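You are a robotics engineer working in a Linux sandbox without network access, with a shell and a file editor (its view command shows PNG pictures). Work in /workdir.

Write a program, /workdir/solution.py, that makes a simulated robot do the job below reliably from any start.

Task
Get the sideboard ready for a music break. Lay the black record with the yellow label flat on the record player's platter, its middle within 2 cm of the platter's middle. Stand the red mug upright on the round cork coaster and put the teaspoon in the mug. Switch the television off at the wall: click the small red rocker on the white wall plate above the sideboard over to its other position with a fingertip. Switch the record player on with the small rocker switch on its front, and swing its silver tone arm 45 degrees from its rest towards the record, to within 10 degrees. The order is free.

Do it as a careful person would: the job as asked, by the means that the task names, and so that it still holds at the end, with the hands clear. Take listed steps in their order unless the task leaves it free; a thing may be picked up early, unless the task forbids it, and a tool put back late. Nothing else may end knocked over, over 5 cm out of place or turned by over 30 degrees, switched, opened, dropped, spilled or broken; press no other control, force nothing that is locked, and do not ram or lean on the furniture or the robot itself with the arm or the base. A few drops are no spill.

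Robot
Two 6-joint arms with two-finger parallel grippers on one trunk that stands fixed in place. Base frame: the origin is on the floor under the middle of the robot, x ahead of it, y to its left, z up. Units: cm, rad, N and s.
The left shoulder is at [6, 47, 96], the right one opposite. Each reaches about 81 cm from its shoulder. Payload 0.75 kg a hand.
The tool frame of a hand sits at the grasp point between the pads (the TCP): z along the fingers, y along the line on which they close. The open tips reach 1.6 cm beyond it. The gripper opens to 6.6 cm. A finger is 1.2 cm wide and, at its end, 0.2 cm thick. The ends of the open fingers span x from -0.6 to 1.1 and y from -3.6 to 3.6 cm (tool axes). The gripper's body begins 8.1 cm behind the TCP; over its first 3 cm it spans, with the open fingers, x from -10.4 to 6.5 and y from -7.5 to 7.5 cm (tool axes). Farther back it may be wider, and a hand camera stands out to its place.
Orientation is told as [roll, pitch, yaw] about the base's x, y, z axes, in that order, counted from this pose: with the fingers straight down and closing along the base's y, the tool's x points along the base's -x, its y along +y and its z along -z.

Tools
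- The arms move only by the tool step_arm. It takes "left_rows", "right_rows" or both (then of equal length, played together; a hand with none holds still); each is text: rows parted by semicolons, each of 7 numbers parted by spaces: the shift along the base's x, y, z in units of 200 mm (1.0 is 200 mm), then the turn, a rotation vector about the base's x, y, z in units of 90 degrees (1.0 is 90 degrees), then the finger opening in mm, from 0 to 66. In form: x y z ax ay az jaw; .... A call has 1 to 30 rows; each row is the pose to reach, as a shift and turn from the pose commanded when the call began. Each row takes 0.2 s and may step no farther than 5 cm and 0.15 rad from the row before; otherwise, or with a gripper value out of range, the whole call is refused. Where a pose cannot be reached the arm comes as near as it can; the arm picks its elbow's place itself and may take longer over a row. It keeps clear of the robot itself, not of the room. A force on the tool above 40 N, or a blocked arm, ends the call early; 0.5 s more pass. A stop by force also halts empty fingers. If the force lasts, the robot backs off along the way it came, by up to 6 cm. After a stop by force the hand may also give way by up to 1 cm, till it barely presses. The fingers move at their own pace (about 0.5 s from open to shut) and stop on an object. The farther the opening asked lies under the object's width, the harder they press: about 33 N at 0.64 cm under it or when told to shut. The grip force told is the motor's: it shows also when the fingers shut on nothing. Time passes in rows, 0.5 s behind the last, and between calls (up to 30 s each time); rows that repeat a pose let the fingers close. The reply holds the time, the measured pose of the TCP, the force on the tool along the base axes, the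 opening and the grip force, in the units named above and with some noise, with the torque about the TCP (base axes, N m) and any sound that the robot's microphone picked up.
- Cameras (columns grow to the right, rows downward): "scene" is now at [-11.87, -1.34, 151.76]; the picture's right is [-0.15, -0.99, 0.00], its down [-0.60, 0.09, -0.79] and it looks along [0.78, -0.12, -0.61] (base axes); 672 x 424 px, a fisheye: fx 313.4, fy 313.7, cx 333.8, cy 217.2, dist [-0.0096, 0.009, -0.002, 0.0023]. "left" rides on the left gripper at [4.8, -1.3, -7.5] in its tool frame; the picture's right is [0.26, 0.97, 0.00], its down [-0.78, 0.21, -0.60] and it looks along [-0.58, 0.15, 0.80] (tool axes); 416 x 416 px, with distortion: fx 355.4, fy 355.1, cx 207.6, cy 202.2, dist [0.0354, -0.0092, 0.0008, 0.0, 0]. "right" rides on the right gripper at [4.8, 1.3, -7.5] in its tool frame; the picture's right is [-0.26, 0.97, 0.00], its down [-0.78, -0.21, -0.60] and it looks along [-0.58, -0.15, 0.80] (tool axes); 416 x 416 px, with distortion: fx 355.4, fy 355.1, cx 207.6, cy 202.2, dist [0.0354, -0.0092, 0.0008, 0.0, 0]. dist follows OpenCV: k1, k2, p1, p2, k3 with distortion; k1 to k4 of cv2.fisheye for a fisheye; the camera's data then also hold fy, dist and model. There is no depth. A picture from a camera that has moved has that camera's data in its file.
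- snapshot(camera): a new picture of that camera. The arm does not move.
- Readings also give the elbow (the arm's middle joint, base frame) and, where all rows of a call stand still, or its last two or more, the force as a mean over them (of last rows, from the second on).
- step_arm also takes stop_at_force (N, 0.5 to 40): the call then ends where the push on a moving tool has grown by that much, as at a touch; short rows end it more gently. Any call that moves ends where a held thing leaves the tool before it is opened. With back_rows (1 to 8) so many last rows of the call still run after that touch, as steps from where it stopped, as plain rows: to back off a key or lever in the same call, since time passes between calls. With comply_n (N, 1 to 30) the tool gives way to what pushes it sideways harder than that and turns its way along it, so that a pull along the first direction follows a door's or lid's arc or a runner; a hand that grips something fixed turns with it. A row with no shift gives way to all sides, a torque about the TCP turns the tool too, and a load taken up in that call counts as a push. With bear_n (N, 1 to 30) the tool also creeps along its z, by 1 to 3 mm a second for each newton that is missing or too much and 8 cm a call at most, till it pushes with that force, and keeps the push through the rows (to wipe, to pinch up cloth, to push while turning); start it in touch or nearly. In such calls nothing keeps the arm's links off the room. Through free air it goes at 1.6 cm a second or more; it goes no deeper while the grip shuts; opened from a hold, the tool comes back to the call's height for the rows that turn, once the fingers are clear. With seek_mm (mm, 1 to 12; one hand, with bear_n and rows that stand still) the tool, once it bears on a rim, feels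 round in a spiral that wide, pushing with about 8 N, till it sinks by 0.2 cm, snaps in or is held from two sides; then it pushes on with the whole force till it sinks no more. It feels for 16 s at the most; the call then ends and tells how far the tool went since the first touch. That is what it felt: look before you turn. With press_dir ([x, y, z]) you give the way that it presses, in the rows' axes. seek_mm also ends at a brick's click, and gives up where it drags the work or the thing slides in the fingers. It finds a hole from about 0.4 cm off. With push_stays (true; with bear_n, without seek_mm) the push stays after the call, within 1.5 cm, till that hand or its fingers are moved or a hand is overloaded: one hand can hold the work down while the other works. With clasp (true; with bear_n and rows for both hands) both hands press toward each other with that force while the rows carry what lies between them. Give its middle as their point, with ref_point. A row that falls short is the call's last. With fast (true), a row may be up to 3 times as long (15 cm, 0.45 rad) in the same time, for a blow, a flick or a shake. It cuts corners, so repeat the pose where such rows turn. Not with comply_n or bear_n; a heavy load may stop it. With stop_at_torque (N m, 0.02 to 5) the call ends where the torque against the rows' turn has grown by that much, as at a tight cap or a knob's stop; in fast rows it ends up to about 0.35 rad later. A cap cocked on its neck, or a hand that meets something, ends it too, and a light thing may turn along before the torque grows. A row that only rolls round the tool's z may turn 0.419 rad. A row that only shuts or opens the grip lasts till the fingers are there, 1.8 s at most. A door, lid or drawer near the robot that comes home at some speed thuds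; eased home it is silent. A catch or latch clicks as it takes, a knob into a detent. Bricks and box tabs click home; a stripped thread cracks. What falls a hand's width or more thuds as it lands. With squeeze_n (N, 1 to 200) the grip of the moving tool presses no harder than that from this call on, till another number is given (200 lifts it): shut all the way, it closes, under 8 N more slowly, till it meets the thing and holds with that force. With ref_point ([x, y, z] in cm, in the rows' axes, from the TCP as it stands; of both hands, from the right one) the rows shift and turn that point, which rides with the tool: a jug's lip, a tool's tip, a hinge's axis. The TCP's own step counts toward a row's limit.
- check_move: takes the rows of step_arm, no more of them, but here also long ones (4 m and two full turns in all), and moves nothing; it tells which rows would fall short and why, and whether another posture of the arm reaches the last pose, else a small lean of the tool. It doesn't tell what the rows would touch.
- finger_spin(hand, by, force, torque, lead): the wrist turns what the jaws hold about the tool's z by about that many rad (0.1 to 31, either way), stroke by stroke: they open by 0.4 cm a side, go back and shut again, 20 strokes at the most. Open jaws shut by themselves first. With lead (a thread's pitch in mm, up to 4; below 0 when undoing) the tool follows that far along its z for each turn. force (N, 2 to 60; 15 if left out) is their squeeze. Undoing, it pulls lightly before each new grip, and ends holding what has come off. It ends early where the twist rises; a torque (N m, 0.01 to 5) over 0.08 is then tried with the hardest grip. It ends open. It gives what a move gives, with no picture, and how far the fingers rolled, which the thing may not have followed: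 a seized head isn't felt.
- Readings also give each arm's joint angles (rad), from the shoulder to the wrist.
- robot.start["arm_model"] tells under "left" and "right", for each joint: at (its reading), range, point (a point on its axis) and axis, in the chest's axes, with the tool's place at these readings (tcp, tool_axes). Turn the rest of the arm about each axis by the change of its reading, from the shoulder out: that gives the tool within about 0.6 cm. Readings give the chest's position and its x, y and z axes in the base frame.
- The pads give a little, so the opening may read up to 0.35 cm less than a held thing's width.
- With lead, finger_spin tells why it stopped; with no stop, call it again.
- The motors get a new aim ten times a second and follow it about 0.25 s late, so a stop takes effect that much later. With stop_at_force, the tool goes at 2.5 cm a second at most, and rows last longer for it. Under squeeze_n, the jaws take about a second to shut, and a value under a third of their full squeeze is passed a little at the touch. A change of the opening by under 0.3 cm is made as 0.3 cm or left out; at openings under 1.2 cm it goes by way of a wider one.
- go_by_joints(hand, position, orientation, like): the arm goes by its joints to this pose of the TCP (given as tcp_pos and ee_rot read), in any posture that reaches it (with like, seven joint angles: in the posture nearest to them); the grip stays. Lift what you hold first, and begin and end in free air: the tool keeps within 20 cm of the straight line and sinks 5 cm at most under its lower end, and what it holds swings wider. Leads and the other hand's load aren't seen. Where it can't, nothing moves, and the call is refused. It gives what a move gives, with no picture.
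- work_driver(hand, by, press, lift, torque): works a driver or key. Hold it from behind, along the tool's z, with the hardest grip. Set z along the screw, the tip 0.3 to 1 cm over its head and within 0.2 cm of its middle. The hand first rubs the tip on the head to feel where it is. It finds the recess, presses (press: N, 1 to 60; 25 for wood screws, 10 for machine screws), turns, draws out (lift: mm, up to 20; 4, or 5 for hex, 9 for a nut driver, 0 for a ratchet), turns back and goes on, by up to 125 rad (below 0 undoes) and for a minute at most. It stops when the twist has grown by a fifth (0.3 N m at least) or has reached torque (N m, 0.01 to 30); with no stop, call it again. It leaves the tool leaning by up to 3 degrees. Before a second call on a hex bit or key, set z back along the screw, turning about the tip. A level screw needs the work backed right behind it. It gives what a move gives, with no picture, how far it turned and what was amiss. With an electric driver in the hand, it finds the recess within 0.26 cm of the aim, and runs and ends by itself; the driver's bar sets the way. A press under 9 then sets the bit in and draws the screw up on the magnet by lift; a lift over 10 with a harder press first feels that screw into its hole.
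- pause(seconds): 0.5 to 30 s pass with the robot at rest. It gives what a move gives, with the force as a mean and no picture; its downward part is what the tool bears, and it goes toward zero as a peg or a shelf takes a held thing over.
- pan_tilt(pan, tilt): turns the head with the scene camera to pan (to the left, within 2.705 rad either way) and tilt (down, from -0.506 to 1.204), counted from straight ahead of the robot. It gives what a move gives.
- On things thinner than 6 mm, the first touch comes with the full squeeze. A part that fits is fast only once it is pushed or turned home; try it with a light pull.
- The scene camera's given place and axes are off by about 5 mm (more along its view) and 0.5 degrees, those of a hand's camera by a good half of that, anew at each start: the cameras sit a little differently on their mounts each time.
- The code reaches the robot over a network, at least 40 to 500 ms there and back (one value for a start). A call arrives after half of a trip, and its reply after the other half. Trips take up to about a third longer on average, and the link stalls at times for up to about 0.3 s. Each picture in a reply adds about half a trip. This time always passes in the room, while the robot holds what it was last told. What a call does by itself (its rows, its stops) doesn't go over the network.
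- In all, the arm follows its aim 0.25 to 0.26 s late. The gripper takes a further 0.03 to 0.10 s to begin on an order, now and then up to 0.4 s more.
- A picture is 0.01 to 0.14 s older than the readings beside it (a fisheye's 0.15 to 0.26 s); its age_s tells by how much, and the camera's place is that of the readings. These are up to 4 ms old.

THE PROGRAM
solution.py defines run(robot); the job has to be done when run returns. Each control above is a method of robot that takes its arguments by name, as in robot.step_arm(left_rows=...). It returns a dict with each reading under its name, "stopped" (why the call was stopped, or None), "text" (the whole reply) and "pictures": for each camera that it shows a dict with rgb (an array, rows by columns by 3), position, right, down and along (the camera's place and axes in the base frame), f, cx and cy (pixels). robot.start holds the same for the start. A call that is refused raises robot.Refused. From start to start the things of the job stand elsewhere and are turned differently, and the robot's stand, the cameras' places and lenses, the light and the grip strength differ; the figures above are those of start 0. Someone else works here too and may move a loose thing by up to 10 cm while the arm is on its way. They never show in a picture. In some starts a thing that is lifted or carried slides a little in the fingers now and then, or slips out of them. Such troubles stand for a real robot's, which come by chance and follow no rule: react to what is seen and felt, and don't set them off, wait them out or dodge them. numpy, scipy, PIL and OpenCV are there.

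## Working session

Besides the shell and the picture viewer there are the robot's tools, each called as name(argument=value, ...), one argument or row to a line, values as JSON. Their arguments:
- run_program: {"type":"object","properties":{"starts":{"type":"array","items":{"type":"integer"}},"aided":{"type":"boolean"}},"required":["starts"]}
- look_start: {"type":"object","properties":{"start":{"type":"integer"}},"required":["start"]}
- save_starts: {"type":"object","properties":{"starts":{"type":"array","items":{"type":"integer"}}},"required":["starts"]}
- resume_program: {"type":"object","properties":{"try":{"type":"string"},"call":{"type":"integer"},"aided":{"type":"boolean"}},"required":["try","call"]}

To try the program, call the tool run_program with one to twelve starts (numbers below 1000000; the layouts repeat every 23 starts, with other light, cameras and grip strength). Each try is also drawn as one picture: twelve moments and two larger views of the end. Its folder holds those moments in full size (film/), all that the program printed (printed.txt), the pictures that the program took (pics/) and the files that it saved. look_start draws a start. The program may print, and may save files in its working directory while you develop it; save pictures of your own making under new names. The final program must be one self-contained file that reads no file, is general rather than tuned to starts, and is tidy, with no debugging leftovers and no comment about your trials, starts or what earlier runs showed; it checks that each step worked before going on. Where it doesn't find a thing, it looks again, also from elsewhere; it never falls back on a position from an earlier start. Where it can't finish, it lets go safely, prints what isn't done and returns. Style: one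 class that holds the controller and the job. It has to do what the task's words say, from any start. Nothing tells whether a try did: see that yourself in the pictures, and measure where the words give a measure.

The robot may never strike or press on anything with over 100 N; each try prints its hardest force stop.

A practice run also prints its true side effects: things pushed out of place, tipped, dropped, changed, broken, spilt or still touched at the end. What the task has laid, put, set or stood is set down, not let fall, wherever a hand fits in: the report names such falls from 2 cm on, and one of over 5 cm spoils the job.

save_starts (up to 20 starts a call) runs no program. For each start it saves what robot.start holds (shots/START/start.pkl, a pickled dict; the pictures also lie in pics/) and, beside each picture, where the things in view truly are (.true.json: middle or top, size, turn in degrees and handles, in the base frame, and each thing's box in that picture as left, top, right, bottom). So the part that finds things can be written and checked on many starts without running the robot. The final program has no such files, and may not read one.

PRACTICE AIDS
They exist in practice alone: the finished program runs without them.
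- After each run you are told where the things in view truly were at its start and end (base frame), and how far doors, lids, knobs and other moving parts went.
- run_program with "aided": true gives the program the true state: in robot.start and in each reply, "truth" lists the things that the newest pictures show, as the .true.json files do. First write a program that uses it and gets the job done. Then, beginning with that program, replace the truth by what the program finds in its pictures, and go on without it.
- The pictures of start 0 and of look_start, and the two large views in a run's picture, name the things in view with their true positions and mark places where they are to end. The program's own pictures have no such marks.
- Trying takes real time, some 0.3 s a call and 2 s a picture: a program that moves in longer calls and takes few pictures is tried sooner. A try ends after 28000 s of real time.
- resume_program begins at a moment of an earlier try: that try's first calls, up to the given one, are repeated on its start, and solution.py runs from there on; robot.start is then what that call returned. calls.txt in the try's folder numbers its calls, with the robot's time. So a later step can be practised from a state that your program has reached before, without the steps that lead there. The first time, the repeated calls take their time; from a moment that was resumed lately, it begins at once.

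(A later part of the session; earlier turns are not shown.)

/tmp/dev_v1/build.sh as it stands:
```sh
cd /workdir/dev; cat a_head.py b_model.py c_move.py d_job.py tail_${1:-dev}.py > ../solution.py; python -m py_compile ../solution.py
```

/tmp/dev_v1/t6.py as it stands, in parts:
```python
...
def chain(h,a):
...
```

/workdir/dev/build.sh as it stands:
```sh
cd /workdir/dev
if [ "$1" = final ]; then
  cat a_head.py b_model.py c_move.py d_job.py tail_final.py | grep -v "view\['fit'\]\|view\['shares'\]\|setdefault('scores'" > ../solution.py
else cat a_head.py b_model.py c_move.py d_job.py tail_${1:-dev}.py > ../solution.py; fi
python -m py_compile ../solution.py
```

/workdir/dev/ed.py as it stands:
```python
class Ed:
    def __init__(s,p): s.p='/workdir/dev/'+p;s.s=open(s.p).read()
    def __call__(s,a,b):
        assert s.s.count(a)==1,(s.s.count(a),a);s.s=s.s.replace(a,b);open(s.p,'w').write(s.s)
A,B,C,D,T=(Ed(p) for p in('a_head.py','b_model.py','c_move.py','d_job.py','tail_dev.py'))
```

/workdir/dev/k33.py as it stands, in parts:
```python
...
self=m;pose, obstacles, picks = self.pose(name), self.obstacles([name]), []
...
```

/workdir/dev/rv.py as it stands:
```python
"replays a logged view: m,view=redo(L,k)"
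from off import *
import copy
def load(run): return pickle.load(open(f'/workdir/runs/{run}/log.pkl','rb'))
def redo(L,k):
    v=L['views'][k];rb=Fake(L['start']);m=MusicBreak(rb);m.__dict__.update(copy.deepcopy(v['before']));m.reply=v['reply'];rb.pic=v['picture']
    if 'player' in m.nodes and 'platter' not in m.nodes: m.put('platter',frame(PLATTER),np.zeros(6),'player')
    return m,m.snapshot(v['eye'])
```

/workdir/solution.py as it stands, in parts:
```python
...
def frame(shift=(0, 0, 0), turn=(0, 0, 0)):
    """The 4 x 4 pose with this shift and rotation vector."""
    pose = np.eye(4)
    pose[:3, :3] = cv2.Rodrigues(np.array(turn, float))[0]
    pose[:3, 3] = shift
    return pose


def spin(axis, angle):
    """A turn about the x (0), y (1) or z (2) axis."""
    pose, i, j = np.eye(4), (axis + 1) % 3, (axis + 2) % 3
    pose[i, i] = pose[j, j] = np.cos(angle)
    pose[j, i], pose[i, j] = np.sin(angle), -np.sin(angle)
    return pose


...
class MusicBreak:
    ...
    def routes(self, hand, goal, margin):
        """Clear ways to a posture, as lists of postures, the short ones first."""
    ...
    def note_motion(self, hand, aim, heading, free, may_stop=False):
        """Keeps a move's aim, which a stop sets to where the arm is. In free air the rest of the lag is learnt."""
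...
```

```bash
cd /workdir/dev; cat > e46.py <<'E'
from ed import *
C("self.note_motion(hand, aim, heading, free=not touch, may_stop=friction)","self.note_motion(hand, aim, heading, free=not touch, may_stop=friction or (touch and short < 1.5))")
E
python e46.py; sh build.sh final; cp ../solution.py final_v2.py; diff final_v1.py final_v2.py; awk 'length>122' final_v2.py; python -m pyflakes final_v2.py 2>&1 | head; md5sum ../solution.py
```

```text
73a74,77
> def backed_level(pose, distance):
>     return frame(-distance * unit(pose[:3, 2] * (1, 1, 0))) @ pose
> 
> 
256,257c260,261
<         ('metal', 0.3, spots(lambda x, y: (abs(x + 1.9) < 4.6) & (abs(y) < 0.3)), 1),
<         ('metal', 0.5, spots(lambda x, y: np.hypot((x - 4.7) / 1.8, y / 1.2) < 1), 1),
---
>         ('cutlery', 0.3, spots(lambda x, y: (abs(x + 1.9) < 4.6) & (abs(y) < 0.3)), 1),
>         ('cutlery', 0.5, spots(lambda x, y: np.hypot((x - 4.7) / 1.8, y / 1.2) < 1), 1),
403c407
<               (green - blue) / np.maximum(red - blue, 5)]
---
>               (green - blue) / np.maximum(red - blue, 5), red - blue]
405,406c409,410
<     usual = [np.median(t[oak]) for t in traits] if oak.sum() > 500 else [70, 0.2, 0.36, 0.5]
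<     light, redness, yellowness, hue = traits[0] / usual[0], *[t - u for t, u in zip(traits[1:], usual[1:])]
---
>     usual = [np.median(t[oak]) for t in traits] if oak.sum() > 500 else [70, 0.2, 0.36, 0.5, 70]
>     light, redness, yellowness, hue = traits[0] / usual[0], *[t - u for t, u in zip(traits[1:4], usual[1:4])]
411a416,417
>     metal = np.clip(-yellowness / 0.16 - 0.15, 0, 1) * (redness < 0.03)
>     streak = cv2.morphologyEx(red - blue, cv2.MORPH_BLACKHAT, np.ones((13, 13))) / usual[4]     # bright or dark, not wood
416c422
<                'metal': np.clip(-yellowness / 0.16 - 0.15, 0, 1) * (redness < 0.03)}
---
>                'metal': metal, 'cutlery': np.maximum(metal, np.clip(2.5 * streak - 0.25, 0, 1))}
1026c1032
<         self.note_motion(hand, aim, heading, free=not touch, may_stop=friction)
---
>         self.note_motion(hand, aim, heading, free=not touch, may_stop=friction or (touch and short < 1.5))
1073c1079
<             back = frame(-4 * unit(tool[:3, 2] * (1, 1, 0))) @ raised(tool, 0.2)
---
>             back = backed_level(raised(tool, 0.2), 4)
1133,1134c1139,1141
<         for y in (-37, -57, -17, 3) if 'player' in self.nodes and 'wall plate' in self.nodes else ():
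<             target = apply(self.pose('player'), (0, y, 0))
---
>         sweep = block((-8, 6), (-37, -57, -17, 3), [0]) if 'player' in self.nodes and 'wall plate' in self.nodes else ()
>         for spot in sweep:
>             target = apply(self.pose('player'), spot)
1309,1310c1316,1318
<         if support == 'platter':                # the lower finger sinks away from under the rim
<             self.glide(hand, end, step=0.5, touch=True)
---
>         for back in (0, 1, 1.8) if support == 'platter' else ():     # the lower finger has to sink past the platter's edge
>             if self.glide(hand, backed_level(end, back), step=0.5, touch=True) < 1:
>                 break
1371,1374c1379,1384
<         def stroke(tilt, roll):
<             goal = self.place('platter')
<             start = np.r_[self.place('record')[:2], goal[2]]
<             azimuth = np.arctan2(goal[1] - start[1], goal[0] - start[0])
---
>         def stroke(tilt, roll, skew):
>             middle = self.place('platter')
>             start = np.r_[self.place('record')[:2], middle[2]]
>             azimuth = np.arctan2(middle[1] - start[1], middle[0] - start[0]) + skew * DEG
>             ahead = spin(2, azimuth)[:3, 0]
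>             goal = start + (middle - start) @ ahead * ahead
1380c1390
<             behind = frame(start - 1.3 * spin(2, azimuth)[:3, 0]) @ touching
---
>             behind = frame(start - 1.3 * ahead) @ touching
1383,1384c1393,1401
<         ways = itertools.product(range(-45, 66, 10), (0, 180))
<         hand, way = self.best_stroke([(0, stroke(*way), way) for way in ways], 4.0, 'record')
---
>         def liking(way):
>             """Best is a push straight to the middle, with the fingertips clear of the tone arm."""
>             above, behind, end = stroke(*way)[1:]
>             room = min(gap(tone_arm, apply(pose, hand_points(4.0))) for pose in line(above, behind) + line(behind, end))
>             return 4 * min(room, 0.6) - 0.025 * abs(way[2])
> 
>         tone_arm = self.obstacles(set(self.nodes) - {'tone arm'})
>         ways = itertools.product(range(-45, 66, 10), (0, 180), (0, 25, -25, 50, -50))
>         hand, way = self.best_stroke([(liking(way), stroke(*way), way) for way in ways], 4.0, 'record')
1387c1404,1407
<         self.settle(hand, above, behind)
---
>         self.settle(hand, above)
>         if self.glide(hand, behind, step=0.6, touch=True) > 0.9:
>             raise RuntimeError('something is in the way at the record')
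>         self.settle(hand, behind)
            yield -0.08 * pitch, [spin(2, azimuth) @ frame(shift) @ grip for shift in ((-6, 0, 3), (-3.7, 0, 0), (0, 0, 0))]
            for route in (route for margin in (3.0, 1.5) for route in itertools.islice(self.routes(hand, goal, margin), 5)):
        """The turn about a pose's z at which points are brightest in an image, against those beside them, and how much."""
        for back in (0, 1, 1.8) if support == 'platter' else ():     # the lower finger has to sink past the platter's edge
python3.13: No module named pyflakes
8ce8eb582475483f33915025a127555f  ../solution.py
```

```bash
cd /workdir/dev; grep -c ">> push_record" ../runs/022_*/trace.txt; cat > e47.py <<'E'
from ed import *
A("""            yield -0.08 * pitch, [spin(2, azimuth) @ frame(shift) @ grip for shift in ((-6, 0, 3), (-3.7, 0, 0), (0, 0, 0))]
""","""            yield -0.08 * pitch, [spin(2, azimuth) @ frame(shift) @ grip
                                  for shift in ((-6, 0, 3), (-3.7, 0, 0), (0, 0, 0))]
""")
A("""    streak = cv2.morphologyEx(red - blue, cv2.MORPH_BLACKHAT, np.ones((13, 13))) / usual[4]     # bright or dark, not wood
""","""    streak = cv2.morphologyEx(red - blue, cv2.MORPH_BLACKHAT, np.ones((13, 13))) / usual[4]    # narrow and not wood
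""")
C("""            for route in (route for margin in (3.0, 1.5) for route in itertools.islice(self.routes(hand, goal, margin), 5)):
""","""            for route in itertools.chain(*[itertools.islice(self.routes(hand, goal, margin), 5) for margin in (3, 1.5)]):
""")
D('''"""The turn about a pose's z at which points are brightest in an image, against those beside them, and how much."""''',
  '''"""The turn about a pose's z at which points outshine those beside them most in an image, and by how much."""''')
D("""        for back in (0, 1, 1.8) if support == 'platter' else ():     # the lower finger has to sink past the platter's edge
""","""        for back in (0, 1, 1.8) if support == 'platter' else ():    # the lower finger sinks past the platter's edge
""")
E
python e47.py; sh build.sh final; cp ../solution.py final_v2.py; awk 'length>122' final_v2.py; md5sum ../solution.py; for r in 254 256 257 259; do grep -A14 ">> push_record" ../runs/022_start$r/trace.txt | sed 's/  */ /g' | grep "err\|>>\|!!" | cut -c1-70; done
```

```text
../runs/022_start244/trace.txt:0
../runs/022_start254/trace.txt:0
../runs/022_start255/trace.txt:0
../runs/022_start256/trace.txt:0
../runs/022_start257/trace.txt:0
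../runs/022_start258/trace.txt:0
../runs/022_start259/trace.txt:1
../runs/022_start260/trace.txt:0
fa289c04e3efd4e8c9ba685c1ef642a7  ../solution.py
[192] >> push_record
[197] glide err [ 0.11 -0.13 -0.02] rot 0.6
[199] glide err [-0.16 0.17 0.01] rot 0.3
[200] glide err [-0.15 -0.08 -0.04] rot 0.3
[201] glide err [-0.08 0.08 -0.08] rot 0.2
[203] glide err [ 0.02 -0.01 0.11] rot 0.1
```

run_program(
  starts=[261,262,263,264,265,266,267,268,269,270,271,272],
)

```text
start 261: the program ran to its end; ended at 334 s after 178 calls; force stops 0; side effects: none; picture: runs/023_start261/film.png
truly, at the start (base frame, cm): sea songs record middle [60.0, -31.0, 78.1], turned 90.0 degrees; record player platter top [52.4, 16.0, 76.4], turned 90.0 degrees; red mug middle [41.3, -42.5, 73.5], turned 1.0 degrees; cork coaster middle [52.4, -15.5, 69.3], turned 5.0 degrees; teaspoon middle [40.5, -30.7, 69.3], turned -91.0 degrees; television fused spur switch middle [75.4, -29.3, 96.8], turned to 12.0 degrees (shut -12.0, open 12.0); record player switch middle [38.9, 0.0, 72.4], turned to -12.0 degrees (shut -12.0, open 12.0); tone arm middle [50.9, 0.0, 77.7], turned to 0.0 degrees (shut 0.0, open 55.0); radio middle [54.4, -56.0, 85.5], turned -90.0 degrees; jar candle middle [60.0, -31.0, 73.5], turned 90.0 degrees; volume dial middle [47.4, -59.0, 73.5], turned to 0.0 degrees (shut 0.0, open 240.0); platter middle [52.4, 16.0, 75.8], turned to 0.0 degrees (shut 0.0, open 360.0); house blend capsule middle [40.0, -58.0, 70.3], turned 90.0 degrees; record player middle [52.4, 12.0, 72.9], turned -90.0 degrees; tuning dial middle [47.4, -65.0, 73.5], turned to 0.0 degrees (shut 0.0, open 270.0)
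truly, at the end (base frame, cm): sea songs record middle [52.3, 15.7, 76.5], turned -90.0 degrees; record player platter top [52.4, 16.0, 76.4], turned -151.0 degrees; red mug middle [54.2, -14.8, 74.1], turned 13.0 degrees; cork coaster middle [52.4, -15.5, 69.3], turned 4.0 degrees; teaspoon middle [54.1, -15.6, 75.9], turned 73.0 degrees; television fused spur switch middle [75.4, -29.3, 96.8], turned to -12.0 degrees (shut -12.0, open 12.0); record player switch middle [38.9, 0.0, 72.4], turned to 12.0 degrees (shut -12.0, open 12.0); tone arm middle [53.7, 6.9, 77.7], turned to 43.7 degrees (shut 0.0, open 55.0); television button middle [70.9, -64.0, 110.5], slid to -0.0 (shut 0.0, open 0.2); volume dial middle [47.4, -59.0, 73.5], turned to 0.0 degrees (shut 0.0, open 240.0); tuning dial middle [47.4, -65.0, 73.5], turned to 0.0 degrees (shut 0.0, open 270.0); house blend capsule middle [40.0, -58.0, 70.3], turned 90.0 degrees; radio middle [54.4, -56.0, 85.5], turned -90.0 degrees
truly, parts that move: television fused spur switch turns from -12 (shut) to 12 (open) degrees: 12 at the start, -12 to 12 on the way, -12 at the end; record player switch turns from -12 (shut) to 12 (open) degrees: -12 at the start, -12 to 12 on the way, 12 at the end; tone arm turns from 0 (shut) to 55 (open) degrees: 0 at the start, 0 to 43.7 on the way, 43.7 at the end; volume dial turns from 0 (shut) to 240 (open) degrees: 0 at the start, 0 to 0 on the way, 0 at the end; platter turns from 0 (shut) to 360 (open) degrees: 0 at the start, -2356.2 to 1.8 on the way, -2356.2 at the end; tuning dial turns from 0 (shut) to 270 (open) degrees: 0 at the start, 0 to 0 on the way, 0 at the end; television button slides from 0 (shut) to 2 (open) mm: -0 at the start, -0 to -0 on the way, -0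 at the end; right games cupboard door turns from 0 (shut) to 95 (open) degrees: 0 at the start, 0 to 0 on the way, 0 at the end
Trouble: the mug is no longer where it was

start 262: the program ran to its end; ended at 280 s after 172 calls; force stops 0; side effects: none; picture: runs/023_start262/film.png
truly, at the start (base frame, cm): sea songs record middle [60.0, -31.0, 78.1], turned 90.0 degrees; record player platter top [52.4, 16.0, 76.4], turned 90.0 degrees; red mug middle [39.6, -32.1, 73.5], turned 146.0 degrees; cork coaster middle [60.6, -19.1, 69.3], turned -73.0 degrees; teaspoon middle [45.3, -13.6, 69.3], turned 64.0 degrees; television fused spur switch middle [75.4, -29.3, 96.8], turned to 12.0 degrees (shut -12.0, open 12.0); record player switch middle [38.9, 0.0, 72.4], turned to -12.0 degrees (shut -12.0, open 12.0); tone arm middle [50.9, 0.0, 77.7], turned to 0.0 degrees (shut 0.0, open 55.0); platter middle [52.4, 16.0, 75.8], turned to 0.0 degrees (shut 0.0, open 360.0); record player middle [52.4, 12.0, 72.9], turned -90.0 degrees
truly, at the end (base frame, cm): sea songs record middle [52.4, 16.0, 76.5], turned -63.0 degrees; record player platter top [52.4, 16.0, 76.4], turned -133.0 degrees; red mug middle [59.0, -19.7, 74.1], turned -156.0 degrees; cork coaster middle [60.6, -19.1, 69.3], turned -73.0 degrees; teaspoon middle [62.0, -18.7, 75.9], turned 88.0 degrees; record player switch middle [38.9, 0.0, 72.4], turned to 12.0 degrees (shut -12.0, open 12.0); tone arm middle [53.8, 7.0, 77.7], turned to 44.7 degrees (shut 0.0, open 55.0); television button middle [70.9, -64.0, 110.5], slid to -0.0 (shut 0.0, open 0.2); volume dial middle [47.4, -59.0, 73.5], turned to 0.0 degrees (shut 0.0, open 240.0); tuning dial middle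 [47.4, -65.0, 73.5], turned to 0.0 degrees (shut 0.0, open 270.0); house blend capsule middle [40.0, -58.0, 70.3], turned 90.0 degrees; radio middle [54.4, -56.0, 85.5], turned -90.0 degrees
truly, parts that move: television fused spur switch turns from -12 (shut) to 12 (open) degrees: 12 at the start, -12 to 12 on the way, -12 at the end; record player switch turns from -12 (shut) to 12 (open) degrees: -12 at the start, -12 to 12 on the way, 12 at the end; tone arm turns from 0 (shut) to 55 (open) degrees: 0 at the start, 0 to 44.7 on the way, 44.7 at the end; platter turns from 0 (shut) to 360 (open) degrees: 0 at the start, -2064.3 to 0 on the way, -2064.3 at the end; volume dial turns from 0 (shut) to 240 (open) degrees: 0 at the start, 0 to 0 on the way, 0 at the end; tuning dial turns from 0 (shut) to 270 (open) degrees: 0 at the start, 0 to 0 on the way, 0 at the end; television button slides from 0 (shut) to 2 (open) mm: -0 at the start, -0 to -0 on the way, -0 at the end; left games cupboard door turns from 0 (shut) to 95 (open) degrees: 0 at the start, 0 to 0 on the way, 0 at the end

start 263: the program ran to its end; ended at 283 s after 170 calls; force stops 0; side effects: none; picture: runs/023_start263/film.png
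truly, at the start (base frame, cm): sea songs record middle [60.0, -31.0, 78.1], turned 90.0 degrees; record player platter top [52.4, 16.0, 76.4], turned 90.0 degrees; red mug middle [38.3, -47.8, 73.5], turned -85.0 degrees; cork coaster middle [62.8, -12.9, 69.3], turned -135.0 degrees; teaspoon middle [47.6, -24.4, 69.3], turned 179.0 degrees; record player switch middle [38.9, 0.0, 72.4], turned to -12.0 degrees (shut -12.0, open 12.0); tone arm middle [50.9, 0.0, 77.7], turned to 0.0 degrees (shut 0.0, open 55.0); platter middle [52.4, 16.0, 75.8], turned to 0.0 degrees (shut 0.0, open 360.0); record player middle [52.4, 12.0, 72.9], turned -90.0 degrees; jar candle middle [60.0, -31.0, 73.5], turned 90.0 degrees
truly, at the end (base frame, cm): sea songs record middle [51.9, 15.4, 76.5], turned -180.0 degrees; record player platter top [52.4, 16.0, 76.4], turned 113.0 degrees; red mug middle [62.2, -14.1, 74.1], turned -106.0 degrees; cork coaster middle [62.8, -12.9, 69.3], turned -135.0 degrees; record player switch middle [38.9, 0.0, 72.4], turned to 12.0 degrees (shut -12.0, open 12.0); tone arm middle [53.8, 7.0, 77.7], turned to 44.8 degrees (shut 0.0, open 55.0); volume dial middle [47.4, -59.0, 73.5], turned to 0.0 degrees (shut 0.0, open 240.0); television button middle [70.9, -64.0, 110.5], slid to -0.0 (shut 0.0, open 0.2); house blend capsule middle [40.0, -58.0, 70.3], turned 90.0 degrees; tuning dial middle [47.4, -65.0, 73.5], turned to 0.0 degrees (shut 0.0, open 270.0); radio middle [54.4, -56.0, 85.5], turned -90.0 degrees
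truly, parts that move: record player switch turns from -12 (shut) to 12 (open) degrees: -12 at the start, -12 to 12 on the way, 12 at the end; tone arm turns from 0 (shut) to 55 (open) degrees: 0 at the start, 0 to 44.8 on the way, 44.8 at the end; platter turns from 0 (shut) to 360 (open) degrees: 0 at the start, 0 to 2.5 on the way, 1.4 at the end; volume dial turns from 0 (shut) to 240 (open) degrees: 0 at the start, 0 to 0 on the way, 0 at the end; tuning dial turns from 0 (shut) to 270 (open) degrees: 0 at the start, 0 to 0 on the way, 0 at the end; television button slides from 0 (shut) to 2 (open) mm: -0 at the start, -0 to -0 on the way, -0 at the end; left games cupboard door turns from 0 (shut) to 95 (open) degrees: 0 at the start, 0 to 0 on the way, 0 at the end; record drawer slides from 0 (shut) to 300 (open) mm: 0 at the start, 0 to 0 on the way, 0 at the end

start 264: the program ran to its end; ended at 347 s after 175 calls; force stops 0; side effects: none; picture: runs/023_start264/film.png
truly, at the start (base frame, cm): sea songs record middle [60.0, -31.0, 78.1], turned 90.0 degrees; record player platter top [52.4, 16.0, 76.4], turned 90.0 degrees; red mug middle [37.5, -47.3, 73.5], turned -94.0 degrees; cork coaster middle [65.6, -13.1, 69.3], turned 48.0 degrees; teaspoon middle [38.3, -26.5, 69.3], turned -146.0 degrees; television fused spur switch middle [75.4, -29.3, 96.8], turned to 12.0 degrees (shut -12.0, open 12.0); record player switch middle [38.9, 0.0, 72.4], turned to -12.0 degrees (shut -12.0, open 12.0); tone arm middle [50.9, 0.0, 77.7], turned to 0.0 degrees (shut 0.0, open 55.0); platter middle [52.4, 16.0, 75.8], turned to 0.0 degrees (shut 0.0, open 360.0); record player middle [52.4, 12.0, 72.9], turned -90.0 degrees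; jar candle middle [60.0, -31.0, 73.5], turned 90.0 degrees; radio middle [54.4, -56.0, 85.5], turned -90.0 degrees
truly, at the end (base frame, cm): sea songs record middle [51.7, 15.3, 76.5], turned -158.0 degrees; record player platter top [52.4, 16.0, 76.4], turned 137.0 degrees; red mug middle [67.5, -12.3, 74.1], turned 12.0 degrees; cork coaster middle [65.6, -13.1, 69.3], turned 48.0 degrees; record player switch middle [38.9, 0.0, 72.4], turned to 12.0 degrees (shut -12.0, open 12.0); tone arm middle [53.8, 7.0, 77.7], turned to 44.3 degrees (shut 0.0, open 55.0); volume dial middle [47.4, -59.0, 73.5], turned to 0.0 degrees (shut 0.0, open 240.0); television button middle [70.9, -64.0, 110.5], slid to -0.0 (shut 0.0, open 0.2); house blend capsule middle [40.0, -58.0, 70.3], turned 90.0 degrees; tuning dial middle [47.4, -65.0, 73.5], turned to 0.0 degrees (shut 0.0, open 270.0); radio middle [54.4, -56.0, 85.5], turned -90.0 degrees
truly, parts that move: television fused spur switch turns from -12 (shut) to 12 (open) degrees: 12 at the start, -12 to 12 on the way, -12 at the end; record player switch turns from -12 (shut) to 12 (open) degrees: -12 at the start, -12 to 12 on the way, 12 at the end; tone arm turns from 0 (shut) to 55 (open) degrees: 0 at the start, 0 to 44.3 on the way, 44.3 at the end; platter turns from 0 (shut) to 360 (open) degrees: 0 at the start, -3438.8 to 3.7 on the way, -3438.8 at the end; volume dial turns from 0 (shut) to 240 (open) degrees: 0 at the start, 0 to 0 on the way, 0 at the end; tuning dial turns from 0 (shut) to 270 (open) degrees: 0 at the start, 0 to 0 on the way, 0 at the end; television button slides from 0 (shut) to 2 (open) mm: -0 at the start, -0 to -0 on the way, -0 at the end; left games cupboard door turns from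 0 (shut) to 95 (open) degrees: 0 at the start, 0 to 0 on the way, 0 at the end
Trouble: the mug is no longer where it was

start 265: the program ran to its end; ended at 354 s after 219 calls; force stops 0; side effects: none; picture: runs/023_start265/film.png
truly, at the start (base frame, cm): sea songs record middle [60.0, -31.0, 78.1], turned 90.0 degrees; record player platter top [52.4, 16.0, 76.4], turned 90.0 degrees; red mug middle [39.3, -45.4, 73.5], turned -165.0 degrees; cork coaster middle [57.6, -20.3, 69.3], turned 99.0 degrees; teaspoon middle [44.3, -21.1, 69.3], turned 82.0 degrees; television fused spur switch middle [75.4, -29.3, 96.8], turned to 12.0 degrees (shut -12.0, open 12.0); record player switch middle [38.9, 0.0, 72.4], turned to -12.0 degrees (shut -12.0, open 12.0); tone arm middle [50.9, 0.0, 77.7], turned to 0.0 degrees (shut 0.0, open 55.0); platter middle [52.4, 16.0, 75.8], turned to 0.0 degrees (shut 0.0, open 360.0); record player middle [52.4, 12.0, 72.9], turned -90.0 degrees
truly, at the end (base frame, cm): sea songs record middle [52.4, 16.3, 76.5], turned 107.0 degrees; record player platter top [52.4, 16.0, 76.4], turned 49.0 degrees; red mug middle [57.8, -21.2, 74.1], turned -119.0 degrees; cork coaster middle [57.8, -20.3, 69.3], turned 99.0 degrees; teaspoon middle [60.4, -20.5, 76.1], turned 60.0 degrees; record player switch middle [38.9, 0.0, 72.4], turned to 12.0 degrees (shut -12.0, open 12.0); tone arm middle [53.9, 7.0, 77.7], turned to 45.0 degrees (shut 0.0, open 55.0); television button middle [70.9, -64.0, 110.5], slid to -0.0 (shut 0.0, open 0.2); volume dial middle [47.4, -59.0, 73.5], turned to 0.0 degrees (shut 0.0, open 240.0); tuning dial middle [47.4, -65.0, 73.5], turned to 0.0 degrees (shut 0.0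, open 270.0); house blend capsule middle [40.0, -58.0, 70.3], turned 90.0 degrees; radio middle [54.4, -56.0, 85.5], turned -90.0 degrees
truly, parts that move: television fused spur switch turns from -12 (shut) to 12 (open) degrees: 12 at the start, -12 to 12 on the way, -12 at the end; record player switch turns from -12 (shut) to 12 (open) degrees: -12 at the start, -12 to 12 on the way, 12 at the end; tone arm turns from 0 (shut) to 55 (open) degrees: 0 at the start, 0 to 45 on the way, 45 at the end; platter turns from 0 (shut) to 360 (open) degrees: 0 at the start, 0 to 5.3 on the way, 5.3 at the end; volume dial turns from 0 (shut) to 240 (open) degrees: 0 at the start, 0 to 0 on the way, 0 at the end; tuning dial turns from 0 (shut) to 270 (open) degrees: 0 at the start, 0 to 0 on the way, 0 at the end; television button slides from 0 (shut) to 2 (open) mm: -0 at the start, -0 to -0 on the way, -0 at the end; right games cupboard door turns from 0 (shut) to 95 (open) degrees: 0 at the start, 0 to 0 on the way, 0 at the end
Trouble: the right arm was stopped in row 16 (right hand): the held thing left the tool; the commanded pose is now the measured one

start 266: the program ran to its end; ended at 272 s after 168 calls; force stops 0; side effects: none; picture: runs/023_start266/film.png
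truly, at the start (base frame, cm): sea songs record middle [60.0, -31.0, 78.1], turned 90.0 degrees; record player platter top [52.4, 16.0, 76.4], turned 90.0 degrees; red mug middle [43.5, -35.1, 73.5], turned -172.0 degrees; cork coaster middle [63.3, -13.8, 69.3], turned 9.0 degrees; teaspoon middle [45.4, -24.9, 69.3], turned 118.0 degrees; television fused spur switch middle [75.4, -29.3, 96.8], turned to 12.0 degrees (shut -12.0, open 12.0); record player switch middle [38.9, 0.0, 72.4], turned to -12.0 degrees (shut -12.0, open 12.0); tone arm middle [50.9, 0.0, 77.7], turned to 0.0 degrees (shut 0.0, open 55.0); platter middle [52.4, 16.0, 75.8], turned to 0.0 degrees (shut 0.0, open 360.0); record player middle [52.4, 12.0, 72.9], turned -90.0 degrees
truly, at the end (base frame, cm): sea songs record middle [53.2, 16.0, 76.5], turned -54.0 degrees; record player platter top [52.4, 16.0, 76.4], turned -117.0 degrees; red mug middle [65.2, -15.0, 74.1], turned -54.0 degrees; cork coaster middle [63.4, -13.7, 69.3], turned 9.0 degrees; teaspoon middle [65.4, -13.5, 75.7], turned 79.0 degrees; record player switch middle [38.9, 0.0, 72.4], turned to 12.0 degrees (shut -12.0, open 12.0); tone arm middle [53.8, 7.0, 77.7], turned to 44.8 degrees (shut 0.0, open 55.0); volume dial middle [47.4, -59.0, 73.5], turned to 0.0 degrees (shut 0.0, open 240.0); television button middle [70.9, -64.0, 110.5], slid to -0.0 (shut 0.0, open 0.2); house blend capsule middle [40.0, -58.0, 70.3], turned 90.0 degrees; tuning dial middle [47.4, -65.0, 73.5], turned to 0.0 degrees (shut 0.0, open 270.0); radio middle [54.4, -56.0, 85.5], turned -90.0 degrees
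truly, parts that move: television fused spur switch turns from -12 (shut) to 12 (open) degrees: 12 at the start, -12 to 12 on the way, -12 at the end; record player switch turns from -12 (shut) to 12 (open) degrees: -12 at the start, -12 to 12 on the way, 12 at the end; tone arm turns from 0 (shut) to 55 (open) degrees: 0 at the start, 0 to 44.8 on the way, 44.8 at the end; platter turns from 0 (shut) to 360 (open) degrees: 0 at the start, -2160.4 to 1.7 on the way, -2160.4 at the end; volume dial turns from 0 (shut) to 240 (open) degrees: 0 at the start, 0 to 0 on the way, 0 at the end; tuning dial turns from 0 (shut) to 270 (open) degrees: 0 at the start, 0 to 0 on the way, 0 at the end; television button slides from 0 (shut) to 2 (open) mm: -0 at the start, -0 to -0 on the way, -0 at the end; left games cupboard door turns from 0 (shut) to 95 (open) degrees: 0 at the start, 0 to 0 on the way, 0 at the end

start 267: the program ran to its end; ended at 317 s after 173 calls; force stops 0; side effects: none; picture: runs/023_start267/film.png
truly, at the start (base frame, cm): sea songs record middle [60.0, -31.0, 78.1], turned 90.0 degrees; record player platter top [52.4, 16.0, 76.4], turned 90.0 degrees; red mug middle [39.6, -43.2, 73.5], turned -21.0 degrees; cork coaster middle [61.7, -17.4, 69.3], turned 122.0 degrees; teaspoon middle [48.1, -16.0, 69.3], turned -174.0 degrees; television fused spur switch middle [75.4, -29.3, 96.8], turned to 12.0 degrees (shut -12.0, open 12.0); record player switch middle [38.9, 0.0, 72.4], turned to -12.0 degrees (shut -12.0, open 12.0); tone arm middle [50.9, 0.0, 77.7], turned to 0.0 degrees (shut 0.0, open 55.0); platter middle [52.4, 16.0, 75.8], turned to 0.0 degrees (shut 0.0, open 360.0); record player middle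 [52.4, 12.0, 72.9], turned -90.0 degrees; jar candle middle [60.0, -31.0, 73.5], turned 90.0 degrees; radio middle [54.4, -56.0, 85.5], turned -90.0 degrees
truly, at the end (base frame, cm): sea songs record middle [52.0, 16.4, 76.5], turned 178.0 degrees; record player platter top [52.4, 16.0, 76.4], turned 120.0 degrees; red mug middle [62.5, -19.3, 74.1], turned -71.0 degrees; cork coaster middle [61.8, -17.4, 69.3], turned 122.0 degrees; teaspoon middle [63.9, -18.0, 76.1], turned 75.0 degrees; record player switch middle [38.9, 0.0, 72.4], turned to 12.0 degrees (shut -12.0, open 12.0); tone arm middle [53.8, 7.0, 77.7], turned to 44.8 degrees (shut 0.0, open 55.0); television button middle [70.9, -64.0, 110.5], slid to -0.0 (shut 0.0, open 0.2); volume dial middle [47.4, -59.0, 73.5], turned to 0.0 degrees (shut 0.0, open 240.0); tuning dial middle [47.4, -65.0, 73.5], turned to 0.0 degrees (shut 0.0, open 270.0); house blend capsule middle [40.0, -58.0, 70.3], turned 90.0 degrees; radio middle [54.4, -56.0, 85.5], turned -90.0 degrees
truly, parts that move: television fused spur switch turns from -12 (shut) to 12 (open) degrees: 12 at the start, -12 to 12 on the way, -12 at the end; record player switch turns from -12 (shut) to 12 (open) degrees: -12 at the start, -12 to 12 on the way, 12 at the end; tone arm turns from 0 (shut) to 55 (open) degrees: 0 at the start, 0 to 44.8 on the way, 44.8 at the end; platter turns from 0 (shut) to 360 (open) degrees: 0 at the start, -2472.3 to 8.7 on the way, -2472.3 at the end; volume dial turns from 0 (shut) to 240 (open) degrees: 0 at the start, 0 to 0 on the way, 0 at the end; tuning dial turns from 0 (shut) to 270 (open) degrees: 0 at the start, 0 to 0 on the way, 0 at the end; television button slides from 0 (shut) to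 2 (open) mm: -0 at the start, -0 to -0 on the way, -0 at the end; right games cupboard door turns from 0 (shut) to 95 (open) degrees: 0 at the start, 0 to 0 on the way, 0 at the end
Trouble: the mug is no longer where it was

start 268: the program ran to its end; ended at 370 s after 188 calls; force stops 0; side effects: none; picture: runs/023_start268/film.png
truly, at the start (base frame, cm): sea songs record middle [65.0, -31.0, 78.1], turned 90.0 degrees; record player platter top [57.4, 16.0, 76.4], turned 90.0 degrees; red mug middle [46.1, -46.2, 73.5], turned -166.0 degrees; cork coaster middle [63.1, -12.6, 69.3], turned 7.0 degrees; teaspoon middle [43.0, -31.4, 69.3], turned -151.0 degrees; television fused spur switch middle [80.4, -29.3, 96.8], turned to 12.0 degrees (shut -12.0, open 12.0); record player switch middle [43.9, 0.0, 72.4], turned to -12.0 degrees (shut -12.0, open 12.0); tone arm middle [55.9, 0.0, 77.7], turned to 0.0 degrees (shut 0.0, open 55.0); platter middle [57.4, 16.0, 75.8], turned to 0.0 degrees (shut 0.0, open 360.0); record player middle [57.4, 12.0, 72.9], turned -90.0 degrees
truly, at the end (base frame, cm): sea songs record middle [56.6, 16.6, 76.5], turned 102.0 degrees; record player platter top [57.4, 16.0, 76.4], turned 36.0 degrees; red mug middle [62.0, -13.0, 74.1], turned -152.0 degrees; cork coaster middle [63.2, -12.6, 69.3], turned 8.0 degrees; teaspoon middle [64.6, -10.8, 76.1], turned 153.0 degrees; record player switch middle [43.9, 0.0, 72.4], turned to 12.0 degrees (shut -12.0, open 12.0); tone arm middle [59.0, 7.2, 77.7], turned to 46.1 degrees (shut 0.0, open 55.0); house blend capsule middle [45.0, -58.0, 70.3], turned 90.0 degrees; volume dial middle [52.4, -59.0, 73.5], turned to 0.0 degrees (shut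 0.0, open 240.0)
truly, parts that move: television fused spur switch turns from -12 (shut) to 12 (open) degrees: 12 at the start, -12 to 12 on the way, -12 at the end; record player switch turns from -12 (shut) to 12 (open) degrees: -12 at the start, -12 to 12 on the way, 12 at the end; tone arm turns from 0 (shut) to 55 (open) degrees: 0 at the start, 0 to 46.1 on the way, 46.1 at the end; platter turns from 0 (shut) to 360 (open) degrees: 0 at the start, -2993.3 to 3.9 on the way, -2993.3 at the end; volume dial turns from 0 (shut) to 240 (open) degrees: 0 at the start, 0 to 0 on the way, 0 at the end; tuning dial turns from 0 (shut) to 270 (open) degrees: 0 at the start, 0 to 0 on the way, 0 at the end; left games cupboard door turns from 0 (shut) to 95 (open) degrees: 0 at the start, 0 to 0 on the way, 0 at the end; record drawer slides from 0 (shut) to 300 (open) mm: 0 at the start, 0 to 0 on the way, 0 at the end
Trouble: the spoon is no longer where it was

start 269: the program ran to its end; ended at 262 s after 165 calls; force stops 0; side effects: none; picture: runs/023_start269/film.png
truly, at the start (base frame, cm): sea songs record middle [60.0, -31.0, 78.1], turned 90.0 degrees; record player platter top [52.4, 16.0, 76.4], turned 90.0 degrees; red mug middle [38.1, -47.0, 73.5], turned -98.0 degrees; cork coaster middle [56.4, -16.7, 69.3], turned -161.0 degrees; teaspoon middle [46.1, -27.2, 69.3], turned 13.0 degrees; television fused spur switch middle [75.4, -29.3, 96.8], turned to 12.0 degrees (shut -12.0, open 12.0); record player switch middle [38.9, 0.0, 72.4], turned to -12.0 degrees (shut -12.0, open 12.0); tone arm middle [50.9, 0.0, 77.7], turned to 0.0 degrees (shut 0.0, open 55.0); platter middle [52.4, 16.0, 75.8], turned to 0.0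 degrees (shut 0.0, open 360.0); record player middle [52.4, 12.0, 72.9], turned -90.0 degrees
truly, at the end (base frame, cm): sea songs record middle [52.9, 15.3, 76.5], turned -101.0 degrees; record player platter top [52.4, 16.0, 76.4], turned -159.0 degrees; red mug middle [58.6, -17.3, 74.1], turned -22.0 degrees; cork coaster middle [56.5, -16.7, 69.3], turned -161.0 degrees; teaspoon middle [59.2, -17.1, 76.3], turned 69.0 degrees; television fused spur switch middle [75.4, -29.3, 96.8], turned to -12.0 degrees (shut -12.0, open 12.0); record player switch middle [38.9, 0.0, 72.4], turned to 12.0 degrees (shut -12.0, open 12.0); tone arm middle [53.7, 7.0, 77.7], turned to 44.1 degrees (shut 0.0, open 55.0); volume dial middle [47.4, -59.0, 73.5], turned to 0.0 degrees (shut 0.0, open 240.0); television button middle [70.9, -64.0, 110.5], slid to -0.0 (shut 0.0, open 0.2); house blend capsule middle [40.0, -58.0, 70.3], turned 90.0 degrees; tuning dial middle [47.4, -65.0, 73.5], turned to 0.0 degrees (shut 0.0, open 270.0); radio middle [54.4, -56.0, 85.5], turned -90.0 degrees
truly, parts that move: television fused spur switch turns from -12 (shut) to 12 (open) degrees: 12 at the start, -12 to 12 on the way, -12 at the end; record player switch turns from -12 (shut) to 12 (open) degrees: -12 at the start, -12 to 12 on the way, 12 at the end; tone arm turns from 0 (shut) to 55 (open) degrees: 0 at the start, 0 to 44.1 on the way, 44.1 at the end; platter turns from 0 (shut) to 360 (open) degrees: 0 at the start, -1792.3 to 4.1 on the way, -1792.3 at the end; volume dial turns from 0 (shut) to 240 (open) degrees: 0 at the start, 0 to 0 on the way, 0 at the end; tuning dial turns from 0 (shut) to 270 (open) degrees: 0 at the start, 0 to 0 on the way, 0 at the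 end; television button slides from 0 (shut) to 2 (open) mm: -0 at the start, -0 to -0 on the way, -0 at the end; left games cupboard door turns from 0 (shut) to 95 (open) degrees: 0 at the start, 0 to 0 on the way, 0 at the end

start 270: the program ran to its end; ended at 358 s after 195 calls; force stops 0; side effects: none; picture: runs/023_start270/film.png
truly, at the start (base frame, cm): sea songs record middle [60.0, -26.0, 78.1], turned 90.0 degrees; record player platter top [52.4, 21.0, 76.4], turned 90.0 degrees; red mug middle [39.8, -32.9, 73.5], turned -42.0 degrees; cork coaster middle [65.1, -12.8, 69.3], turned -151.0 degrees; teaspoon middle [46.5, -16.3, 69.3], turned -128.0 degrees; television fused spur switch middle [75.4, -24.3, 96.8], turned to 12.0 degrees (shut -12.0, open 12.0); record player switch middle [38.9, 5.0, 72.4], turned to -12.0 degrees (shut -12.0, open 12.0); tone arm middle [50.9, 5.0, 77.7], turned to 0.0 degrees (shut 0.0, open 55.0); platter middle [52.4, 21.0, 75.8], turned to 0.0 degrees (shut 0.0, open 360.0); record player middle [52.4, 17.0, 72.9], turned -90.0 degrees
truly, at the end (base frame, cm): sea songs record middle [52.5, 20.7, 76.5], turned 170.0 degrees; record player platter top [52.4, 21.0, 76.4], turned 109.0 degrees; red mug middle [64.7, -14.6, 74.1], turned -105.0 degrees; cork coaster middle [65.2, -12.8, 69.3], turned -151.0 degrees; teaspoon middle [66.5, -12.2, 76.0], turned 137.0 degrees; record player switch middle [38.9, 5.0, 72.4], turned to 12.0 degrees (shut -12.0, open 12.0); tone arm middle [53.8, 12.0, 77.7], turned to 44.5 degrees (shut 0.0, open 55.0); television button middle [70.9, -59.0, 110.5], slid to -0.0 (shut 0.0, open 0.2); tuning dial middle [47.4, -60.0, 73.5], turned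 to 0.0 degrees (shut 0.0, open 270.0); volume dial middle [47.4, -54.0, 73.5], turned to 0.0 degrees (shut 0.0, open 240.0); house blend capsule middle [40.0, -53.0, 70.3], turned 90.0 degrees; radio middle [54.4, -51.0, 85.5], turned -90.0 degrees
truly, parts that move: television fused spur switch turns from -12 (shut) to 12 (open) degrees: 12 at the start, -12 to 12 on the way, -12 at the end; record player switch turns from -12 (shut) to 12 (open) degrees: -12 at the start, -12 to 12 on the way, 12 at the end; tone arm turns from 0 (shut) to 55 (open) degrees: 0 at the start, 0 to 44.5 on the way, 44.5 at the end; platter turns from 0 (shut) to 360 (open) degrees: 0 at the start, -2697.8 to 10.7 on the way, -2697.8 at the end; tuning dial turns from 0 (shut) to 270 (open) degrees: 0 at the start, 0 to 0 on the way, 0 at the end; volume dial turns from 0 (shut) to 240 (open) degrees: 0 at the start, 0 to 0 on the way, 0 at the end; television button slides from 0 (shut) to 2 (open) mm: -0 at the start, -0 to -0 on the way, -0 at the end; left games cupboard door turns from 0 (shut) to 95 (open) degrees: 0 at the start, 0 to 0 on the way, 0 at the end

start 271: the program ran to its end; ended at 363 s after 211 calls; force stops 0; side effects: none; picture: runs/023_start271/film.png
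truly, at the start (base frame, cm): sea songs record middle [60.0, -31.0, 78.1], turned 90.0 degrees; record player platter top [52.4, 16.0, 76.4], turned 90.0 degrees; red mug middle [40.8, -42.4, 73.5], turned -164.0 degrees; cork coaster middle [66.8, -19.6, 69.3], turned -73.0 degrees; teaspoon middle [40.2, -19.2, 69.3], turned -39.0 degrees; television fused spur switch middle [75.4, -29.3, 96.8], turned to 12.0 degrees (shut -12.0, open 12.0); record player switch middle [38.9, 0.0, 72.4], turned to -12.0 degrees (shut -12.0, open 12.0); tone arm middle [50.9, 0.0, 77.7], turned to 0.0 degrees (shut 0.0, open 55.0); platter middle [52.4, 16.0, 75.8], turned to 0.0 degrees (shut 0.0, open 360.0); record player middle [52.4, 12.0, 72.9], turned -90.0 degrees; jar candle middle [60.0, -31.0, 73.5], turned 90.0 degrees
truly, at the end (base frame, cm): sea songs record middle [52.6, 15.6, 76.5], turned -63.0 degrees; record player platter top [52.4, 16.0, 76.4], turned -122.0 degrees; red mug middle [66.3, -21.1, 74.1], turned -96.0 degrees; cork coaster middle [66.9, -19.6, 69.3], turned -73.0 degrees; teaspoon middle [68.4, -20.1, 76.1], turned 84.0 degrees; record player switch middle [38.9, 0.0, 72.4], turned to 12.0 degrees (shut -12.0, open 12.0); tone arm middle [53.8, 7.0, 77.7], turned to 44.9 degrees (shut 0.0, open 55.0); television button middle [70.9, -64.0, 110.5], slid to -0.0 (shut 0.0, open 0.2); volume dial middle [47.4, -59.0, 73.5], turned to 0.0 degrees (shut 0.0, open 240.0); tuning dial middle [47.4, -65.0, 73.5], turned to 0.0 degrees (shut 0.0, open 270.0); house blend capsule middle [40.0, -58.0, 70.3], turned 90.0 degrees; radio middle [54.4, -56.0, 85.5], turned -90.0 degrees
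truly, parts that move: television fused spur switch turns from -12 (shut) to 12 (open) degrees: 12 at the start, -12 to 12 on the way, -12 at the end; record player switch turns from -12 (shut) to 12 (open) degrees: -12 at the start, -12 to 12 on the way, 12 at the end; tone arm turns from 0 (shut) to 55 (open) degrees: 0 at the start, 0 to 44.9 on the way, 44.9 at the end; platter turns from 0 (shut) to 360 (open) degrees: 0 at the start, -2967.9 to 5.4 on the way, -2967.9 at the end; volume dial turns from 0 (shut) to 240 (open) degrees: 0 at the start, 0 to 0 on the way, 0 at the end; tuning dial turns from 0 (shut) to 270 (open) degrees: 0 at the start, 0 to 0 on the way, 0 at the end; television button slides from 0 (shut) to 2 (open) mm: -0 at the start, -0 to -0 on the way, -0 at the end; right games cupboard door turns from 0 (shut) to 95 (open) degrees: 0 at the start, 0 to 0 on the way, 0 at the end

start 272: the program ran to its end; ended at 349 s after 200 calls; force stops 0; side effects: none; picture: runs/023_start272/film.png
truly, at the start (base frame, cm): sea songs record middle [60.0, -31.0, 78.1], turned 90.0 degrees; record player platter top [52.4, 16.0, 76.4], turned 90.0 degrees; red mug middle [40.3, -43.9, 73.5], turned -121.0 degrees; cork coaster middle [62.7, -18.1, 69.3], turned 73.0 degrees; teaspoon middle [40.3, -16.5, 69.3], turned 14.0 degrees; television fused spur switch middle [75.4, -29.3, 96.8], turned to 12.0 degrees (shut -12.0, open 12.0); record player switch middle [38.9, 0.0, 72.4], turned to -12.0 degrees (shut -12.0, open 12.0); tone arm middle [50.9, 0.0, 77.7], turned to 0.0 degrees (shut 0.0, open 55.0); platter middle [52.4, 16.0, 75.8], turned to 0.0 degrees (shut 0.0, open 360.0); record player middle [52.4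, 12.0, 72.9], turned -90.0 degrees
truly, at the end (base frame, cm): sea songs record middle [52.0, 15.4, 76.5], turned -162.0 degrees; record player platter top [52.4, 16.0, 76.4], turned 128.0 degrees; red mug middle [64.3, -18.7, 74.1], turned -31.0 degrees; cork coaster middle [62.7, -18.1, 69.3], turned 73.0 degrees; teaspoon middle [65.3, -18.1, 76.3], turned 77.0 degrees; record player switch middle [38.9, 0.0, 72.4], turned to 12.0 degrees (shut -12.0, open 12.0); tone arm middle [53.8, 7.0, 77.7], turned to 44.4 degrees (shut 0.0, open 55.0); television button middle [70.9, -64.0, 110.5], slid to -0.0 (shut 0.0, open 0.2); volume dial middle [47.4, -59.0, 73.5], turned to 0.0 degrees (shut 0.0, open 240.0); tuning dial middle [47.4, -65.0, 73.5], turned to 0.0 degrees (shut 0.0, open 270.0); house blend capsule middle [40.0, -58.0, 70.3], turned 90.0 degrees; radio middle [54.4, -56.0, 85.5], turned -90.0 degrees
truly, parts that move: television fused spur switch turns from -12 (shut) to 12 (open) degrees: 12 at the start, -12 to 12 on the way, -12 at the end; record player switch turns from -12 (shut) to 12 (open) degrees: -12 at the start, -12 to 12 on the way, 12 at the end; tone arm turns from 0 (shut) to 55 (open) degrees: 0 at the start, 0 to 44.4 on the way, 44.4 at the end; platter turns from 0 (shut) to 360 (open) degrees: 0 at the start, -2167.7 to 1.8 on the way, -2167.7 at the end; volume dial turns from 0 (shut) to 240 (open) degrees: 0 at the start, 0 to 0 on the way, 0 at the end; tuning dial turns from 0 (shut) to 270 (open) degrees: 0 at the start, 0 to 0 on the way, 0 at the end; television button slides from 0 (shut) to 2 (open) mm: -0 at the start, -0 to -0 on the way, -0 at the end; left games cupboard door turns from 0 (shut) to 95 (open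) degrees: 0 at the start, 0 to 0 on the way, 0 at the end
Trouble: the mug is no longer where it was
Trouble: the right arm was stopped in row 11 (right hand): the held thing left the tool; the commanded pose is now the measured one
```

```bash
cd /workdir/dev; export OMP_NUM_THREADS=1 OPENBLAS_NUM_THREADS=1; ls ../runs/023_start263; tail -22 ../runs/023_start263/calls.txt | cut -c1-140; python - <<'E'
from rv import *
out=[]
for f in sorted(glob.glob('/workdir/runs/0[12]*/log.pkl')):
    run=f.split('/')[-2]
    if run[:3]<'017' or run[:3]=='020': continue
    L=load(run);P=[];S=None
    for r in [x[2] for x in L['log']]:
        for t in r.get('truth',[]):
            if t['name']=='platter': P.append([v for k,v in t.items() if 'now' in k or 'angle' in k or k=='at'][0])
    s=int(run[9:]);out.append(f'L{s%23}:{s}:{P[-1]:.0f}' if P else f'{s}:none')
print(' '.join(sorted(out)))
E
```

```text
calls.txt
film
film.png
pics
printed.txt
solution.py
149 247.6 s go_by_joints
150 249.2 s go_by_joints
151 251.2 s go_by_joints
152 252.9 s go_by_joints
153 253.8 s go_by_joints
154 253.9 s snapshot
155 255.4 s step_arm
156 257.0 s step_arm
157 258.4 s step_arm
158 265.1 s step_arm
159 266.5 s step_arm
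160 267.9 s step_arm
161 269.1 s step_arm
162 270.6 s go_by_joints
163 272.3 s go_by_joints
164 274.1 s go_by_joints
165 276.1 s go_by_joints
166 278.0 s go_by_joints
167 278.1 s snapshot
168 281.3 s go_by_joints
169 283.1 s go_by_joints
170 283.2 s snapshot
L0:230:3 L10:217:-2221 L10:217:-3464 L10:240:-3668 L11:218:-3308 L11:241:-2056 L12:219:-2888 L12:242:-3301 L13:220:5 L14:221:6 L14:244:14 L14:244:3 L15:222:-4142 L16:223:-3054 L16:223:3 L17:224:-2732 L17:247:-2436 L18:202:-2332 L19:226:2 L1:231:1 L1:231:4 L1:254:2 L1:254:5 L20:227:-3075 L20:250:-3191 L21:228:-3674 L21:228:-3676 L22:229:-2768 L2:232:-2490 L2:255:-3197 L3:118:4 L3:256:-2308 L4:234:-3569 L4:234:-3646 L4:257:-2428 L5:212:-2100 L5:235:-2994 L5:258:-2143 L6:213:-3844 L6:236:-3838 L6:259:-3412 L7:214:-3625 L7:237:-3647 L7:260:-3663 L8:215:-2022 L8:238:3 L9:216:-3345 L9:239:2
```

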